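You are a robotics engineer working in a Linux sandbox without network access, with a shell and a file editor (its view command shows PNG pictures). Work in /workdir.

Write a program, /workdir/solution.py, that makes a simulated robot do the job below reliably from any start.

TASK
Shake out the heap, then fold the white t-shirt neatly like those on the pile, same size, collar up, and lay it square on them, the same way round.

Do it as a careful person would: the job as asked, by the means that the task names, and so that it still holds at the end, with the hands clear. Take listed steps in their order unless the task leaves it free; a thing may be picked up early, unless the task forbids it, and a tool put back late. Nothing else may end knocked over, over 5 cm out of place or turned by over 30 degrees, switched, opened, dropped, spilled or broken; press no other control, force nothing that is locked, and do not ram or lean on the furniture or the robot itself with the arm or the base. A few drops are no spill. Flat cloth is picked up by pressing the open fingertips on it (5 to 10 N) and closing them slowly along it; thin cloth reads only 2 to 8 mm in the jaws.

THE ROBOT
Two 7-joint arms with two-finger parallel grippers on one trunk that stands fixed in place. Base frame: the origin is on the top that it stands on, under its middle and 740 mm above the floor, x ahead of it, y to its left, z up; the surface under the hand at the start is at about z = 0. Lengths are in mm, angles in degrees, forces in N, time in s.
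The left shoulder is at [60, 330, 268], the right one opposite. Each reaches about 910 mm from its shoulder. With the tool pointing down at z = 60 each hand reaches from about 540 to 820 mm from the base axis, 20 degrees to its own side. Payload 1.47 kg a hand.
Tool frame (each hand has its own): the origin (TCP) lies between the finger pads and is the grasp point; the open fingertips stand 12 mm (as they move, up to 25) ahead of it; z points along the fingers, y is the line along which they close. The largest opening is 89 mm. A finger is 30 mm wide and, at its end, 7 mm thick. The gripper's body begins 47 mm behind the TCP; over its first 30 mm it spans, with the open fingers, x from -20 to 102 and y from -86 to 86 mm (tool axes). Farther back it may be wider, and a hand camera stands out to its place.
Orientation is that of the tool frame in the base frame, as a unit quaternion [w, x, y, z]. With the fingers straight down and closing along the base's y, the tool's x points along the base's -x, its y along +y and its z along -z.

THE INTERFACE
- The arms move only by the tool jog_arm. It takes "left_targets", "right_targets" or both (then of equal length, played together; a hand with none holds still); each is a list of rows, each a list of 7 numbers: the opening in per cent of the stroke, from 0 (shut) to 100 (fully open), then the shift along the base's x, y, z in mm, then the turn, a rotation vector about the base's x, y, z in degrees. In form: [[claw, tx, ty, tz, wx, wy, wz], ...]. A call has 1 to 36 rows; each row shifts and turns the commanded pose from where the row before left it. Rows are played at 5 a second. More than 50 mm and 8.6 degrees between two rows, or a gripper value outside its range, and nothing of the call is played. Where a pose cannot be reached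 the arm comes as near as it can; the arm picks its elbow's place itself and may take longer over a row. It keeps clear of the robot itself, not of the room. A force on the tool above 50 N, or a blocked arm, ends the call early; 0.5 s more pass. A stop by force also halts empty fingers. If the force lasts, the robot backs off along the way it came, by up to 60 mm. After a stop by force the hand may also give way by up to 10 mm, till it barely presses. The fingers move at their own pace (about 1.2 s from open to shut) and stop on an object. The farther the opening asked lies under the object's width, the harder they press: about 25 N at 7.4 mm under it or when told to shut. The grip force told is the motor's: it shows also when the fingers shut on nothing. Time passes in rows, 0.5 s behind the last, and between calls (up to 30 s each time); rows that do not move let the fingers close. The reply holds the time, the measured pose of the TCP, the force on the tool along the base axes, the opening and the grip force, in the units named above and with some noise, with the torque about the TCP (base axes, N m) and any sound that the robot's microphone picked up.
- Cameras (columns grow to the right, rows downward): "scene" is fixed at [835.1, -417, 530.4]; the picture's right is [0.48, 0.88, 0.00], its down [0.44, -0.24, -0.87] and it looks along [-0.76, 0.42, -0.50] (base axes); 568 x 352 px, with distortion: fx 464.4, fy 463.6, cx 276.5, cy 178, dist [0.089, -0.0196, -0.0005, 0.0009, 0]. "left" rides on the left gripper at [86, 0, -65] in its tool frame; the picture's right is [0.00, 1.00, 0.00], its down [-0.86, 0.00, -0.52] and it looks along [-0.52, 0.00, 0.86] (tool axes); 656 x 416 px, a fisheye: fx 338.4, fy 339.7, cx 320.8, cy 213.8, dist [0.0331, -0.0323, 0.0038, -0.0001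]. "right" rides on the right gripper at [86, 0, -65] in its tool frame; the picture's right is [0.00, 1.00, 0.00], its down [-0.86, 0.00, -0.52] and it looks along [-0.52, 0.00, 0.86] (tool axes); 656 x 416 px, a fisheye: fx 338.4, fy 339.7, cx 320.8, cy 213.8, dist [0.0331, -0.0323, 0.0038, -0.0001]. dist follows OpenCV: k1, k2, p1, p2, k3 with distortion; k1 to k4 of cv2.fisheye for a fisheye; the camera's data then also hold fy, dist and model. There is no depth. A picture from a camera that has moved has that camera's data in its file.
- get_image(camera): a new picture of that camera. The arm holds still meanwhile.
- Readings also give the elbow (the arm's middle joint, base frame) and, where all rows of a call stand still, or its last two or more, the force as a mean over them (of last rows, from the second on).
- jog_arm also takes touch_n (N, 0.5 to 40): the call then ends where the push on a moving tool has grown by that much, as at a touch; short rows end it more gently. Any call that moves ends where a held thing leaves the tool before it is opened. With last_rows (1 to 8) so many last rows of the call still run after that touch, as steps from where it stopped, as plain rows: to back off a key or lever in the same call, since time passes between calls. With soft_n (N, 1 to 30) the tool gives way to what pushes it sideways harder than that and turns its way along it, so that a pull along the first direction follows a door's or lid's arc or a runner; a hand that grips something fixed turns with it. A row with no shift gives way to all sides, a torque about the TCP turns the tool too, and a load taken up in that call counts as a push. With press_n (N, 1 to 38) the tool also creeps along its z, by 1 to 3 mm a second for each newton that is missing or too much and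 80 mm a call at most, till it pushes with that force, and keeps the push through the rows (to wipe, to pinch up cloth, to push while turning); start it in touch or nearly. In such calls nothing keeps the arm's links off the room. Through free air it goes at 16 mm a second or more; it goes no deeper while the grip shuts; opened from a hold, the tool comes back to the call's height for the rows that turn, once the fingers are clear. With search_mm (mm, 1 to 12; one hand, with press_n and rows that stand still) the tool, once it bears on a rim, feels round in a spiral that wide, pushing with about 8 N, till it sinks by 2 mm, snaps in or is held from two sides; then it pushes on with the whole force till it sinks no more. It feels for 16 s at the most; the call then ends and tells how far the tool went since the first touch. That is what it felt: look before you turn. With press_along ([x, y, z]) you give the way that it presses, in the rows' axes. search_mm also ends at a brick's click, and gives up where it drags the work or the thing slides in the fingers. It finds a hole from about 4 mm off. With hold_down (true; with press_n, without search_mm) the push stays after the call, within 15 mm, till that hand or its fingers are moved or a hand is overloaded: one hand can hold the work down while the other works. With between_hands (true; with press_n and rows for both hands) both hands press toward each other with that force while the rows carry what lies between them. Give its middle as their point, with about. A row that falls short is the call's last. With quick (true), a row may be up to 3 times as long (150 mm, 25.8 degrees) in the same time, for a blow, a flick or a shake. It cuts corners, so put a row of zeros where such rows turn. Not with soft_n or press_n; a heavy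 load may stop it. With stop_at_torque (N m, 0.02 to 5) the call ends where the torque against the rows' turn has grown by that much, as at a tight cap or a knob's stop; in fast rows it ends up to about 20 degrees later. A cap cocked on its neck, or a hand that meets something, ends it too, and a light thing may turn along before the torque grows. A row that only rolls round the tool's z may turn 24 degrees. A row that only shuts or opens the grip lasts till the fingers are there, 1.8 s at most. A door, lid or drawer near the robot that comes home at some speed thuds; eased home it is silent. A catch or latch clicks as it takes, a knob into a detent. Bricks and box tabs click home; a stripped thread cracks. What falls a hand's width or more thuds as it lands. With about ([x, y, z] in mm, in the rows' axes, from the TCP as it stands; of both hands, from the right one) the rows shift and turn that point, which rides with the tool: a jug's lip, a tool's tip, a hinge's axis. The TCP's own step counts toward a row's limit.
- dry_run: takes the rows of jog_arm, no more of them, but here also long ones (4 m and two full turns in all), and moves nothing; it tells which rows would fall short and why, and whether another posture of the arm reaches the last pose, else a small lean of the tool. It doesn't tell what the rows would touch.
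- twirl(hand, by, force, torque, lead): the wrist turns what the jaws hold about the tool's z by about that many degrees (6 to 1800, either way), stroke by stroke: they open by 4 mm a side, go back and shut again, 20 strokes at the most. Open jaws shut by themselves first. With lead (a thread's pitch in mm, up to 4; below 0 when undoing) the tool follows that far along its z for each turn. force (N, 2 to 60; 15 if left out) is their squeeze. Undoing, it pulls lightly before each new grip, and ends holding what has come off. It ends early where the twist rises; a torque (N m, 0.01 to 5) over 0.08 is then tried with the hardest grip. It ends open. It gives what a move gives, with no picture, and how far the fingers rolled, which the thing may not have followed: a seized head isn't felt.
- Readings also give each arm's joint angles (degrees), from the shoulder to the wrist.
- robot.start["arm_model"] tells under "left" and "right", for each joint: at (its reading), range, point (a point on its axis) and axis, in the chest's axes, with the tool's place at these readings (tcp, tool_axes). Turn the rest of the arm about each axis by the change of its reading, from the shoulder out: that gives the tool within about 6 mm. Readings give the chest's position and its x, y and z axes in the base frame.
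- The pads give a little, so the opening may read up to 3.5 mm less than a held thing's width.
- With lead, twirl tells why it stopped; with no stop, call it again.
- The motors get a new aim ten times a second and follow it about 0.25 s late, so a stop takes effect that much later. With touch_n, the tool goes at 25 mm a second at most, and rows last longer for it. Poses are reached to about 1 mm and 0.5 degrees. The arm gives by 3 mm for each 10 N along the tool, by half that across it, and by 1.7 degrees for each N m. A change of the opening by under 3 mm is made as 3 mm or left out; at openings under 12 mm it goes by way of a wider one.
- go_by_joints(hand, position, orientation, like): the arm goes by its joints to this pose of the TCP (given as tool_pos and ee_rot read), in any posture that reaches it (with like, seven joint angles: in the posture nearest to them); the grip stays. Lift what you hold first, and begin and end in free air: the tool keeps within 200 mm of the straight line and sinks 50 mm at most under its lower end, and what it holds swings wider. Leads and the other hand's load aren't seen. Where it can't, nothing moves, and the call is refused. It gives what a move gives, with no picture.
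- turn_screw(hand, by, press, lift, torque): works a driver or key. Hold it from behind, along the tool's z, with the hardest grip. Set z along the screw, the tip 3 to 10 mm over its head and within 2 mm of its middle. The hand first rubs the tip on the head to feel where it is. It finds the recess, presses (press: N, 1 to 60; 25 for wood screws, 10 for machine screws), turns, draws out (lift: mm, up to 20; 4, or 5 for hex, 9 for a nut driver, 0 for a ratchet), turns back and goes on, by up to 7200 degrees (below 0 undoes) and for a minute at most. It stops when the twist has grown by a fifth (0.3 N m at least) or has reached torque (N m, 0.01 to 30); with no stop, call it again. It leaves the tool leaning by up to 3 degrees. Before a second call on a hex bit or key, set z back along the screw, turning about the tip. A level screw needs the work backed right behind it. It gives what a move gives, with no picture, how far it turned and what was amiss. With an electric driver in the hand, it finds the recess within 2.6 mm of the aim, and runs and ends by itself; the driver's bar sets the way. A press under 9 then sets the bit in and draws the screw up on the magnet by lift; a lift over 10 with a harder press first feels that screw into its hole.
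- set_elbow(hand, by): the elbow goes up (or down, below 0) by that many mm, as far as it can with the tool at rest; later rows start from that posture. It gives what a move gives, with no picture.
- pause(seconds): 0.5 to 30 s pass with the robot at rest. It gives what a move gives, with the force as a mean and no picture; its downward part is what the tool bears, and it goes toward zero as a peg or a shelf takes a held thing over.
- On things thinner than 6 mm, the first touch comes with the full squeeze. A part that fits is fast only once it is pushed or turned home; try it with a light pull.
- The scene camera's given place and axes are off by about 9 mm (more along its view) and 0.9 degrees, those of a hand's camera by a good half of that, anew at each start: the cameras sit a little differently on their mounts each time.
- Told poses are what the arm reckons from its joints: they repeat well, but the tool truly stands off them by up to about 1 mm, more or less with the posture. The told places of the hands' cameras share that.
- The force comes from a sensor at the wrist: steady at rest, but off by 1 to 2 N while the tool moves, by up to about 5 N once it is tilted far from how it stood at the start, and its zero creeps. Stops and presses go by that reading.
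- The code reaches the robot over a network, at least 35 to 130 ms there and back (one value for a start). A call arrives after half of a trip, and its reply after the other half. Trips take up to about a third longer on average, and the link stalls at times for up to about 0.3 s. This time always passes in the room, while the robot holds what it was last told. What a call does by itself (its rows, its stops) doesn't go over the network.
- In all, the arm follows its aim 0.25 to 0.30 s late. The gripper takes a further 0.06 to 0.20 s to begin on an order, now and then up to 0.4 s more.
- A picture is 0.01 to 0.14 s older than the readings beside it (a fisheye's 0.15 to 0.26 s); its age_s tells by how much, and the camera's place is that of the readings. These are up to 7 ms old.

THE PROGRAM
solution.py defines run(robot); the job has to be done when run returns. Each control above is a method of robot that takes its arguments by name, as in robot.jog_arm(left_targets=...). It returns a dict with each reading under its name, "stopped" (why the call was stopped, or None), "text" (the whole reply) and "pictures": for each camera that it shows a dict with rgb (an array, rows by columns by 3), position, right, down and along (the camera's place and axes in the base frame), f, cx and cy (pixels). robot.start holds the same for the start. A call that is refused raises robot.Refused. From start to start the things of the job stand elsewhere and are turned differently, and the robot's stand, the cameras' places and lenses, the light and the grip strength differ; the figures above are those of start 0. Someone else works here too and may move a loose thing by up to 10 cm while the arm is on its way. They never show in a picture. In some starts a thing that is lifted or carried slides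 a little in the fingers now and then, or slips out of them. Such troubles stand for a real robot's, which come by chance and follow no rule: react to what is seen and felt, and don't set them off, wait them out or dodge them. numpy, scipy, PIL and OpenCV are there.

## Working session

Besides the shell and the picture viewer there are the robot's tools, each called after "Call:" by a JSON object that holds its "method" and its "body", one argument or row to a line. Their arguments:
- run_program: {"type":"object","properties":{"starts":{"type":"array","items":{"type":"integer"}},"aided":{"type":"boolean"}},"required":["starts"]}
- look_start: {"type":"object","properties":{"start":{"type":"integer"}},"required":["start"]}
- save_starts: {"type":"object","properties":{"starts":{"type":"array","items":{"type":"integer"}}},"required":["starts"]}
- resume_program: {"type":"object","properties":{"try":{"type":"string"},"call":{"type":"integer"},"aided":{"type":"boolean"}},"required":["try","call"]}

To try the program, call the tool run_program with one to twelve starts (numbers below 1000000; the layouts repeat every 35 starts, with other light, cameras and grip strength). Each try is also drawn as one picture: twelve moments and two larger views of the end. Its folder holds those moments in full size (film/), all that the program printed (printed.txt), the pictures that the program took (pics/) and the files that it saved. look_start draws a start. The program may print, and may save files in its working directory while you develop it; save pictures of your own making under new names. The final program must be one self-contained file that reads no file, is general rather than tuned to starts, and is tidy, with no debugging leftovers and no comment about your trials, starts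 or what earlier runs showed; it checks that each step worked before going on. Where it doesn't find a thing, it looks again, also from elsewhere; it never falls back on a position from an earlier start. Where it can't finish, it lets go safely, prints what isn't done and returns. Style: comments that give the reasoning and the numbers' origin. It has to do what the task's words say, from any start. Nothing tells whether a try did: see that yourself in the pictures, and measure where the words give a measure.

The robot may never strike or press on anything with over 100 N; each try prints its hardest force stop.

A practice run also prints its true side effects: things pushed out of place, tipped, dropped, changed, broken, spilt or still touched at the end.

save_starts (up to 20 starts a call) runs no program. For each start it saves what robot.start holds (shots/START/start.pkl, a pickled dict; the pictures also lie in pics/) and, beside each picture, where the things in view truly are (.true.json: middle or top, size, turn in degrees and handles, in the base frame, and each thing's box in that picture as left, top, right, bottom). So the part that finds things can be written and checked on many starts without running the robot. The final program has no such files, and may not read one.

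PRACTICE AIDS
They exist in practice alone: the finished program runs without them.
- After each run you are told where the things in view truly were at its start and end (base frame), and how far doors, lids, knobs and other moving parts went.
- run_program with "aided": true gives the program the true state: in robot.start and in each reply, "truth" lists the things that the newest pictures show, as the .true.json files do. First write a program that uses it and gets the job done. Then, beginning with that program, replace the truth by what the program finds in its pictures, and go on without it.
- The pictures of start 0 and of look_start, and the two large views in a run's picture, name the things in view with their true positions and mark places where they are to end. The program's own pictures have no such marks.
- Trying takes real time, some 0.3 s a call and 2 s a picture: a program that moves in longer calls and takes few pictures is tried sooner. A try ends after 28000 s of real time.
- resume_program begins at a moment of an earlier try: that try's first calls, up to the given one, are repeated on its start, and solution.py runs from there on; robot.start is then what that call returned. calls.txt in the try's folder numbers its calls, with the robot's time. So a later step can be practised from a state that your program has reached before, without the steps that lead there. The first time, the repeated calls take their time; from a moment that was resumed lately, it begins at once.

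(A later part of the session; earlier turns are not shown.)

View /workdir/out/a.png

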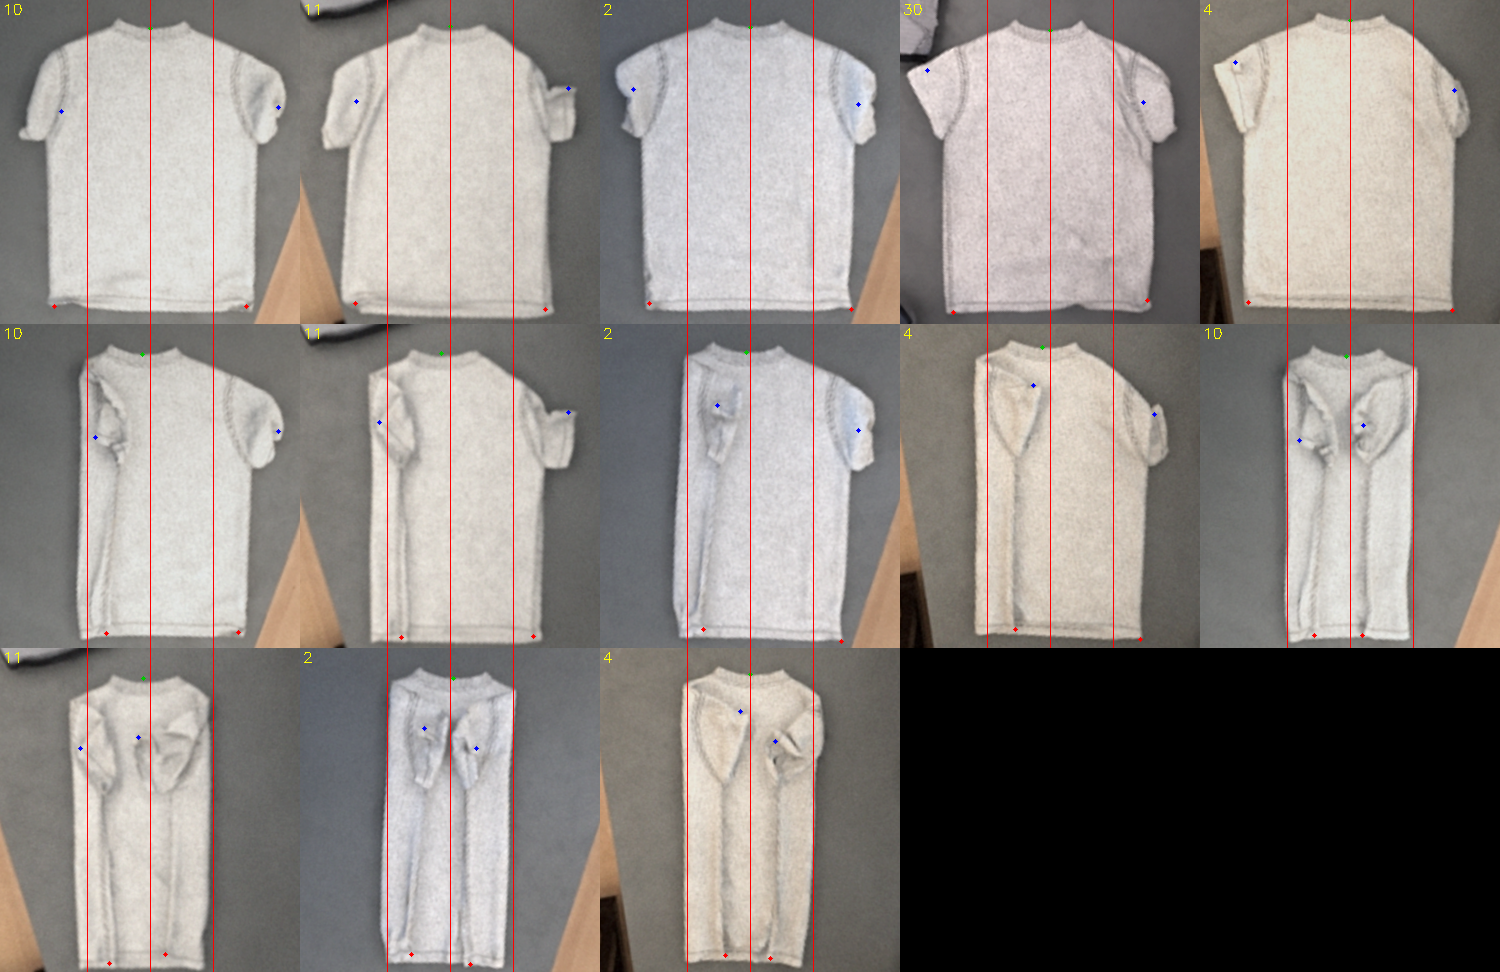

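```bash
cd /workdir; sed -n '/^TRAIL/,$p' old/src_040/45_plans.py; cat dev/t5.py dev/fake.py; grep -v 'go_by\|^\[' runs/038_start11/log.txt | sed -n '/^stack/,$p' | cut -c1-190 | grep -v 'let_go\|hold_eye' | head -40
```

```text
TRAIL = 165.0       # from the towing hand to the point of the shirt that does not slide sideways
# A place to tow the folded shirt by: its (u, v), the direction of the pull, the hand's dip,
# and how much cloth from behind it the pinch takes in.
Lead = namedtuple("Lead", "place direction dip gathered")


def leads(width, length):
    """The places where one pinch gets both halves: the corners of the fold, and the sides.

    At a side the outer finger comes down beside the shirt, onto what it lies on. The sleeves
    put the weight toward the fold, so the pinch goes there too."""
    for side in (1, -1):
        corner = np.array([side * (width / 2 - 20), 20 - length / 2])
        yield Lead(corner, angle_of(corner[::-1]), 0, 18)
        yield Lead(np.array([side * (width / 2 - 11), -12]), 90 * side, 20, -3)


def lead_spot(lead, frame, ground):
    return Spot(frame.at(*lead.place), frame.angle + lead.direction, ground + 4 + 0.4 * lead.dip,
                (0,) if lead.dip else (0, -20, 20, -40, 40), lead.dip)


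def towing_track(axle, angles, lead, size, room):
    """The shirt follows the hand like a trailer. For its axle's points and the directions of
    the pull, gives the cost, the hand's points and the turn so far; or None without room."""
    points = axle + TRAIL * way(angles)
    steps = np.diff(points, axis=0)
    askew = np.abs(wrap(angle_of(steps) - angles[1:]))
    if askew.max() > 72:        # pulled more sideways than that, the cloth folds over
        return None
    u, v = (np.array(list(product((-0.5, 0, 0.5), repeat=2))) * size - lead.place).T[..., None]
    turned = angles[:, None] - lead.direction
    swept = points[:, None] + u * way(turned + 90) + v * way(turned)
    tall = sample(room.off_tall, swept).min(1)
    spare = min(tall.min(), sample(room.on_table, swept).min() + 60, AMPLE_GAP)
    if spare < min(0, tall[0] - 5, tall[-1] - 5):
        return None
    # Turning shears the cloth, and against the pile's side it would push the pile.
    rubbing = 1 + 8 * (sample(room.off_pile, swept[1:]).min(1) < 0)
    run = np.append(0, np.cumsum(norm(steps)))
    even = np.linspace(0, run[-1], 3 + int(run[-1] / 45))
    return (norm(steps) @ (rubbing * (askew / 45) ** 2) / 50 + 0.4 * (AMPLE_GAP - spare),
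            np.column_stack([np.interp(even, run, k) for k in points.T]), np.interp(even, run, angles) - angles[0])


def tracks_to_pile(frame, size, room):
    """[(cost, lead, points, turns)] of tows from a frame onto the pile, the gentlest first. The
    axle is led along a Bezier curve and then straight on, so the shirt climbs the pile evenly."""
    t = np.linspace(0, 1, 41)[:, None]
    found = []
    for lead in leads(*size):
        ahead = way([frame.angle + lead.direction, room.pile.frame.angle + lead.direction])
        begin, end = np.array([frame.at(*lead.place), room.pile.frame.at(*lead.place)]) - TRAIL * ahead
        end -= lead.gathered * ahead[1]
        if (end - begin) @ ahead[1] < 100:
            continue
        for first, last, straight in product((15, 40, 80, 140, 240), (15, 40, 80, 160), (280, 220, 160, 100)):
            entry = end - straight * ahead[1]
            knots = np.array([begin, begin + first * ahead[0], entry - last * ahead[1], entry])
            curve = np.hstack([(1 - t) ** 3, 3 * t * (1 - t) ** 2, 3 * t * t * (1 - t), t ** 3]) @ knots
            tangents = np.hstack([(1 - t) ** 2, 2 * t * (1 - t), t * t]) @ np.diff(knots, axis=0)
            track = towing_track(np.vstack([curve, np.linspace(entry, end, 9)[1:]]),
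                                 np.unwrap(angle_of(np.vstack([tangents, [ahead[1]] * 8])), period=360), lead, size, room)
            if track:
                found.append((track[0] + (280 - straight) / 60, lead, *track[1:]))
    return sorted(found, key=lambda track: track[0])


def towing_plan(hand, frame, track, heights, room):
    cost, lead, points, turns = track
    spot = lead_spot(lead, frame, 0)
    path = [[*point, height, turn, *(-lead.dip * way(spot.closing + turn)), 0]
            for point, height, turn in zip(points, heights, turns)]
    plan = plan_for({hand: (spot, path[1:])}, room, (0, -14, 14))
    return plan and plan._replace(worth=plan.worth + 10 - cost)


def stacking_plan(frame, size, room):
    """Tows the folded shirt onto the pile, which only one hand reaches.

    Lifted clear by one hand it would crumple. Towed, it stays taut and slopes up to the hand,
    so it slides over the pile's edge if the hand is high there."""
    def plans():
        for track in tracks_to_pile(frame, size, room)[:8]:
            run = np.append(0, np.cumsum(norm(np.diff(track[2], axis=0))))
            heights = np.minimum.reduce([
                50 + 1.2 * run, np.interp(run[-1] - run, [0, 25, 70, 140], [86, 110, 145, 170]),
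                np.interp(sample(room.off_pile, track[2]), [0, 55, 135, 215], [170, 160, 110, 62])])
            yield towing_plan(room.pile.hand, frame, track, heights, room)

    return best_of(islice(filter(None, plans()), 2))


def staging_plan(frame, size, room):
    """A low tow in an arc, by a corner, to where stacking_plan does best: (plan, frame) or None."""
    options = []
    corners = [lead for lead in leads(*size) if not lead.dip]
    for lead, turn, radius, straight in product(corners, range(-150, 151, 30), (75, 170), (70, 200)):
        angles = frame.angle + lead.direction + np.append(np.linspace(0, turn, 13), [turn] * 3)
        steps = np.append([np.radians(abs(turn) + 1) * radius / 12] * 12, [straight / 3] * 3)
        axle = np.cumsum([frame.at(*lead.place) - TRAIL * way(angles[0]),
                          *(steps[:, None] * way((angles[1:] + angles[:-1]) / 2))], 0)
        track = towing_track(axle, angles, lead, size, room)
        if track:
            end = Frame(track[1][-1] - (norm(lead.place) - lead.gathered) * way(angles[-1]), frame.angle + turn)
            if sample(room.free, end.at(*(np.array(list(product((-0.5, 0.5), repeat=2))) * size).T)).min() > 10:
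                onward = tracks_to_pile(end, size, room)
                options += [(track[0] + 2 * cost, (track[0], lead, *track[1:]), end) for cost, *_ in onward[:1]]

    def plans():
        for _, track, end in sorted(options, key=lambda option: option[0]):
            heights = [65] * (len(track[2]) - 1) + [42]
            plan = best_of(towing_plan(hand, frame, track, heights, room) for hand in HANDS)
            onward = plan and stacking_plan(end, size, room)
            if onward:
                yield plan._replace(worth=onward.worth + 0.5 * (plan.worth - 35)), end

    return max(islice(plans(), 4), key=lambda option: option[0].worth, default=None)


def nudging_plan(folded, room):
    """Pulls the shirt, as it lies on the pile, by the part that lags most behind its place."""
    pile, options = room.pile.frame, []
    for lead in leads(folded.width, folded.length):
        spot = lead_spot(lead, folded.frame, PILE_TOP)
        # The outline shows where that part truly is; the shirt may be sheared.
        if lead.dip:
            side = int(np.sign(lead.direction))
            bulge = (folded.cloth.side(folded.frame, side, [lead.place[1]])[0] - folded.width / 2) * way(spot.closing)
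        else:
            corner = np.sign(lead.place) * [folded.width / 2 - 3, folded.length / 2 - 3]
            bulge = folded.cloth.farthest(spot.closing) - folded.frame.at(*corner)
        spot = spot._replace(point=spot.point + bulge)
        move = pile.at(*lead.place) - spot.point
        options.append((move @ way(spot.closing) + 0.3 * norm(move), lead, spot, move))
    turn = wrap(pile.angle - folded.frame.angle)
    for lag, lead, spot, move in sorted(options, key=lambda option: -option[0]):
        end = spot.point + move - lead.gathered * way(spot.closing)
        path = [[*spot.point, 86, 0, 0, 0, 1], [*((spot.point + end) / 2), 86 + 0.3 * norm(move), turn / 2, 0, 0, 1],
                [*end, 86, turn, 0, 0, 1]]
        plan = lag > 8 and plan_for({room.pile.hand: (spot, path)}, room)
        say('  nudge', lead.direction, lag, move, bool(plan))
        if plan:
            return plan
    return None
# whole job offline with an idealised shirt: tests the planners
import sys,time,traceback; sys.path.insert(0,'dev')
from fake import *
from rooms import room_of
verbose='-v' in sys.argv
if not verbose: S.say=lambda *a:0
class FC(S.Cloth):
    def __init__(s,poly,room,ink):
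        s.room=room; s.mask=S.painted(poly); s.points,s.edge=S.GRID[s.mask],S.outline(s.mask); s.middle=s.points.mean(0); s.depth=S.depth_in(s.mask); s.ink=np.zeros((300*ink,2)); s.whole=True
        s.view=types.SimpleNamespace(height=6,shot=types.SimpleNamespace(place=np.array([380,0,720.])))
def sym(h): h=np.array(h,float); return np.vstack([h,h[::-1]*[-1,1]])
def trial(s,seed):
    rng=np.random.default_rng(seed); r=Fake((glob.glob(f'runs/015_start{s}')+glob.glob(f'runs/03[67]_start{s}'))[0]); j=S.Job(r); j.room=j.arms.room=r.room=ROOM; j.places=PL.get(s)
    j.eye=min(S.HANDS,key=lambda h:S.norm(ROOM.pile.frame.origin-S.SHOULDER[h][:2])); st={}; log=[]; ROOM.shunned=[]
    c=np.array(r.L[0]['truth']['white']['centre'][:2]); a=np.arange(0,360,40)+rng.uniform(0,40); st['poly']=c+S.way(a)*rng.uniform(70,115,len(a))[:,None]; st['k']=0; st['face']=rng.random()<.5
    j.note_pile=lambda *a:0; j.square_up=lambda:(j.look_at_pile(),[])[1]; j.shot=lambda h:0
    def look(height=6): j.view([300,0]); return FC(st['poly'],ROOM,st['face'] and st['k']>=3 or st.get('f',0)>2)
    j.look=look; lay=j.lay; to=j.turn_over
    def lay2(plan,F,opening=50):
        lay(plan,F); hang=plan.stops[2]['left' if 'left' in plan.start else 'right'][2]-60; G=S.Frame(F.origin+rng.normal(0,6,2),F.angle+180+rng.normal(0,2)); m=rng.choice([-1,1])
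        if len(plan.start)==1: P=np.array([[0,-10],[60,120],[70,400],[0,520],[-80,350],[-60,100]]); st['k']=1; log.append('D')
        elif hang==370 and st['k']==1: P=np.array([[270,-5],[m*90+30,300],[m*90-30,300],[-270,-5]]); st['k']=2; log.append('X')
        elif hang==370: P=sym([[240,0],[230,40],[176,70],[170,340]]); st['k']=3; log.append('S'); st['body']=F.angle
        else:
            pair=[S.Spot(plan.start[h][:2],0) for h in S.HANDS]; side=np.sign(F.of(plan.stops[-1]['left'][:2])[0]); st['face']^=bool(side!=S.same_face_side(pair,st['body'])); st['body']=G.angle
            P=S.SHIRT if hang>400 else sym([[176,0],[176,260],[150,330]]); log.append(f"{'H' if hang>400 else 'h'}{F.angle:.0f}"); st['G']=G; st['f']=0
        st['poly']=G.at(*P.T); return F
    def to2(plan,opening):
        to(plan,opening); st['f']+=1; log.append('f%d'%plan.worth); P=S.SHIRT.copy(); P[:,0]=np.clip(P[:,0],-100 if st['f']>1 else -300,100)
        st['poly']=st['G'].at(*P.T)
        if st['f']>2: st['poly']=S.Frame(st['G'].at(0,108),st['G'].angle+180).at(*PK.T)
    PK=sym([[103,-120],[103,112],[55,128],[40,120]]); tw=j.tow
    def tow2(plan,F): tw(plan,F); log.append('T%d'%plan.worth); st['poly']=S.Frame(F.origin+rng.normal(0,8,2),F.angle+rng.normal(0,4)).at(*PK.T)
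    j.tow=tow2
    j.lay=lay2; j.turn_over=to2; t=time.time()
    try: j.attempt(); log.append('OK')
    except (S.Trouble,S.GiveUp) as e: log.append(repr(e)+'@'+'<'.join([f.name for f in traceback.extract_tb(e.__traceback__)][::-1][:5]))
    PL[s]=j.places; print(s,seed,' '.join(log),f'| sim {r.t:.0f} cpu {time.time()-t:.0f} seats {r.seats} trips {r.trips} worst {r.worst:.0f}',flush=True)
PL={}
for a in sys.argv[1:]:
    if a=='-v': continue
    s,*seeds=map(int,a.split(':')); ROOM=room_of(s)
    for seed in seeds or (0,1): trial(s,seed)
# offline stand-in for the robot: exact joints, pictures rendered from a painted table with a polygon shirt
from off import *
MODEL=pickle.load(open('/workdir/runs/014_start10/elb.pkl','rb'))[0]
import inspect
def who(): return '<'.join([f.function for f in inspect.stack()[2:12] if f.function not in ('jog','move','call','jog_arm','lay2','to2','trial','<module>')][:3])
class Fake:
    class Refused(Exception): pass
    def __init__(s,run):
        s.L=looks(run); s.t=0; s.r={'arm_model':MODEL}; s.ch={h:S.Chain(h,MODEL[h]) for h in S.HANDS}; s.room=None; s.worst=99; s.n=0; s.seats=0; s.trips=0
        s.arms=S.Arms.__new__(S.Arms); s.arms.reading=s.r
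        for h in S.HANDS: s.go_by_joints(h,S.VIEW[h][:3],np.roll(S.rotation(S.VIEW[h]).as_quat(),1),[27,-30,0,80,0,100,27])
        s.start=dict(s.r)
    def rep(s): s.n+=1; return dict(s.r,stopped=None,text='',time=s.t)
    def go_by_joints(s,hand,position,orientation,like):
        q0=s.r.get(hand+'_joint angles'); same=q0 is not None and np.linalg.norm(np.subtract(position,s.r[hand+'_tool_pos']))<2
        s.r[hand+'_tool_pos']=position; s.r[hand+'_ee_rot']=orientation; s.r[hand+'_contact_force']=[0,0,0]; s.r[hand+'_width']=5; q=np.array(like,float)
        for k in range(5): q=s.ch[hand].toward(q,s.arms.pose(hand))
        if s.room:
            tr,po=s.ch[hand].sweep(q0,q); o=S.OTHER[hand]; T={hand:tr,o:s.arms.pose(o)[None]}; P={hand:po,o:s.ch[o].follow(s.r[o+'_joint angles'],T[o])}; g=S.clearance(T,s.room,P).min()
            if g<min(s.worst,-8): print('   tightJ',who(),round(g),why(T,s.room,P)[:1],q0.round(),q.round())
            s.worst=min(s.worst,g); s.t+=0.8+np.abs(q-q0).max()/50; s.seats+=same; s.trips+=not same
        s.r[hand+'_joint angles']=q; return s.rep()
    def get_image(s,camera):
        l=[l for l in s.L if l['cam']==camera][0]; return dict(s.rep(),pictures={camera:l['shot'].picture})
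    def jog_arm(s,**k):
        n=max(len(v) for m,v in k.items() if m.endswith('targets'))
        for i in range(n):
            for h in S.HANDS:
                if h+'_targets' not in k: continue
                row=k[h+'_targets'][i]; q=3 if k.get('quick') else 1
                assert np.linalg.norm(row[1:4])<=50*q and np.linalg.norm(row[4:])<=8.6*q,row
                s.r[h+'_tool_pos']=np.add(s.r[h+'_tool_pos'],row[1:4]); s.r[h+'_ee_rot']=np.roll((S.Rotation.from_rotvec(row[4:],degrees=True)*S.Rotation.from_quat(np.roll(s.r[h+'_ee_rot'],-1))).as_quat(),1)
                if k.get('press_n'): s.r[h+'_tool_pos'][2]=29
                s.r[h+'_joint angles']=s.ch[h].toward(s.r[h+'_joint angles'],s.arms.pose(h))
            if s.room:
                T={h:np.array([s.arms.pose(h)]*2) for h in S.HANDS}; po={h:s.ch[h].follow(s.r[h+'_joint angles'],T[h]) for h in S.HANDS}; g=S.clearance(T,s.room,po).min()
                if g<min(s.worst,-8): print('   tight',who(),f'{i}/{n}',round(g),'plan',round(S.clearance(T,s.room).min()),why(T,s.room,po)[:1],[T[h][0].round().astype(int).tolist() for h in S.HANDS],[s.r[h+'_joint angles'].round().astype(int).tolist() for h in S.HANDS])
                s.worst=min(s.worst,g)
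        s.t+=0.5+0.2*n
        return s.rep()
S.say=lambda *a:print(*a)
stack None staging (7.66575053067676, [180.0, 105.0], -73.38757275228038)
  pinch 7.67 ('l', [481, 4, 46, 231, 0, 0])
49 [245] t=308 pinch<tow L[481,5,134,231,0,0] w62.4 F[0,0,0] e3 R[380,-330,520,180,5,0] w88.5 F[0,0,0] e0 
50 [246] t=308 pinch<tow L[481,3,47,231,0,0] w62.4 F[0,0,0] e3 R[380,-330,520,180,5,0] w88.5 F[0,0,0] e0 
51 [256] t=310 pinch<tow L[482,3,28,231,0,0] w62.7 F[0,1,5] e4 R[380,-330,520,180,5,0] w88.5 F[0,0,0] e0 
52 [271] t=313 pinch<tow L[482,4,33,231,0,1] w8.4 F[-2,3,8] e3 R[380,-330,520,180,5,0] w88.5 F[0,0,0] e0 
53 [302] t=319 carry<tow L[87,156,39,81,-2,12] w7.5 F[0,0,2] e54 R[380,-330,520,180,5,0] w88.5 F[0,0,0] e0 
58 t=326 pic right own [221,33,6] [151,-4,13] [111,88,9] [165,122,11] neck [165,5,30] top 52.0
  folded [161,118] -73.73 214.0 226.0 out 3.87 fill 0.95 collar 5.25 ink 294
60 t=329 pic right own [221,33,6] [151,-4,13] [111,88,9] [165,122,11] neck [165,5,30] top 52.0
stack 24.78 staging False
  pinch 24.78 ('r', [249, 156, 54, 286, -19, -6])
62 [324] t=334 pinch<tow L[380,330,520,180,5,0] w30.9 F[-1,0,0] e0 R[249,156,142,286,-19,-6] w62.4 F[0,0,0] e1 
63 [325] t=335 pinch<tow L[380,330,520,180,5,0] w30.9 F[0,0,0] e0 R[249,156,54,286,-19,-6] w62.4 F[0,0,0] e3 
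64 [330] t=337 pinch<tow L[380,330,520,180,5,0] w30.9 F[0,0,0] e0 R[250,157,35,286,-19,-6] w62.4 F[0,0,0] e3 
65 [345] t=340 pinch<tow L[380,330,520,180,5,0] w30.9 F[0,1,0] e0 R[250,158,31,287,-20,-5] w9.3 F[-2,-1,8] e5 
66 [378] t=346 carry<tow L[380,330,520,180,5,0] w30.9 F[-1,0,0] e0 R[413,-360,166,185,-2,19] w7.5 F[0,0,0] e50 
68 [398] t=349 carry<tow L[380,330,520,180,5,0] w30.9 F[0,0,0] e1 R[429,-523,83,185,-2,20] w8.1 F[0,1,1] e11 
73 t=356 pic right own [346,-447,46] [309,-376,61] [405,-365,51] [413,-442,48] neck [304,-418,43] top 84.0
pile was [409,-424] 185.66
pile now [415,-416] 181.51
  folded [426,-435] 177.73 231.0 198.0 out 41.03 fill 0.8 collar 2.82 ink 351
  off [32,-6,9,-5] turn -3.78 [18,-10]
  nudge -90 25.44 [-17,19] True
  pinch 20.5 ('r', [442, -330, 94, 178, -1, -20])
75 [417] t=359 pinch<tow L[380,330,520,180,5,0] w30.9 F[0,0,0] e0 R[442,-330,182,178,-1,-20] w62.7 F[0,0,0] e4 
76 [418] t=360 pinch<tow L[380,330,520,180,5,0] w30.9 F[-1,0,0] e1 R[442,-330,94,178,-1,-20] w62.7 F[0,0,0] e3 
77 [421] t=362 pinch<tow L[380,330,520,180,5,0] w30.9 F[0,0,0] e0 R[442,-330,73,178,-1,-20] w62.7 F[0,0,0] e2 
78 [439] t=365 pinch<tow L[380,330,520,180,5,0] w30.9 F[0,0,0] e0 R[444,-331,71,178,-1,-21] w8.4 F[-1,-2,9] e2 
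79 [446] t=367 carry<tow L[380,330,520,180,5,0] w30.9 F[0,0,0] e0 R[423,-308,82,182,-1,-19] w7.2 F[0,0,0] e2 
84 t=373 pic right own [345,-444,45] [299,-368,59] [391,-344,51] [411,-424,47] neck [297,-413,43] top 84.0
pile was [415,-416] 181.51
pile now [417,-404] 183.19
  folded [416,-412] 188.03 229.0 214.0 out 23.23 fill 0.84 collar 21.77 ink 374
  off [25,5,20,-9] turn 4.84 [9,2]
  nudge -132.63 15.49 [15,3] True
  pinch 24.25 ('r', [484, -307, 86, 145, 0, 0])
86 [466] t=377 pinch<tow L[380,330,520,180,5,0] w30.9 F[0,0,0] e1 R[483,-308,174,145,0,0] w62.1 F[0,0,0] e1 
87 [467] t=378 pinch<tow L[380,330,520,180,5,0] w30.9 F[0,0,0] e1 R[484,-307,86,146,0,0] w62.1 F[0,0,1] e1 
88 [476] t=380 pinch<tow L[380,330,520,180,5,0] w30.9 F[-1,0,0] e1 R[484,-307,70,146,0,0] w62.4 F[-1,0,6] e1 
```

```bash
cd /workdir; grep -h -B1 "left the tool" runs/0*/log.txt | cut -c1-230 | grep -v '^--' | head -40; grep -h "stopped in" runs/0*/log.txt | sed 's/.*stopped in row [0-9]*//' | cut -c1-70 | sort | uniq -c
```

```text
7 [25] t=274 pinch<turn_over L[529,186,30,187,-28,-3] w50.1 F[-5,1,10] e2 R[378,235,27,341,0,0] w50.4 F[0,-1,6] e2 
8 [33] t=276 pinch<turn_over L[530,187,31,187,-27,-3] w2.7 F[0,0,2] e1 R[379,236,30,341,0,0] w3.6 F[0,0,2] e3 stopped in row 1 (left hand): the held thing left the tool; the commanded pose is now the measured one
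    raise Trouble(f"a move ended early ({reply['stopped'] or 'out of reach'})")
<run_path>.Trouble: a move ended early (stopped in row 1 (left hand): the held thing left the tool; the commanded pose is now the measured one)
      1  (left hand): the force on the tool passed its limit at 50 N (the read
      2  (left hand): the held thing left the tool; the commanded pose is now 
      2  (right hand): the arm was blocked (upper arm on something outside); t
      1  (right hand): the force on the tool passed its limit at 53 N (the rea
```

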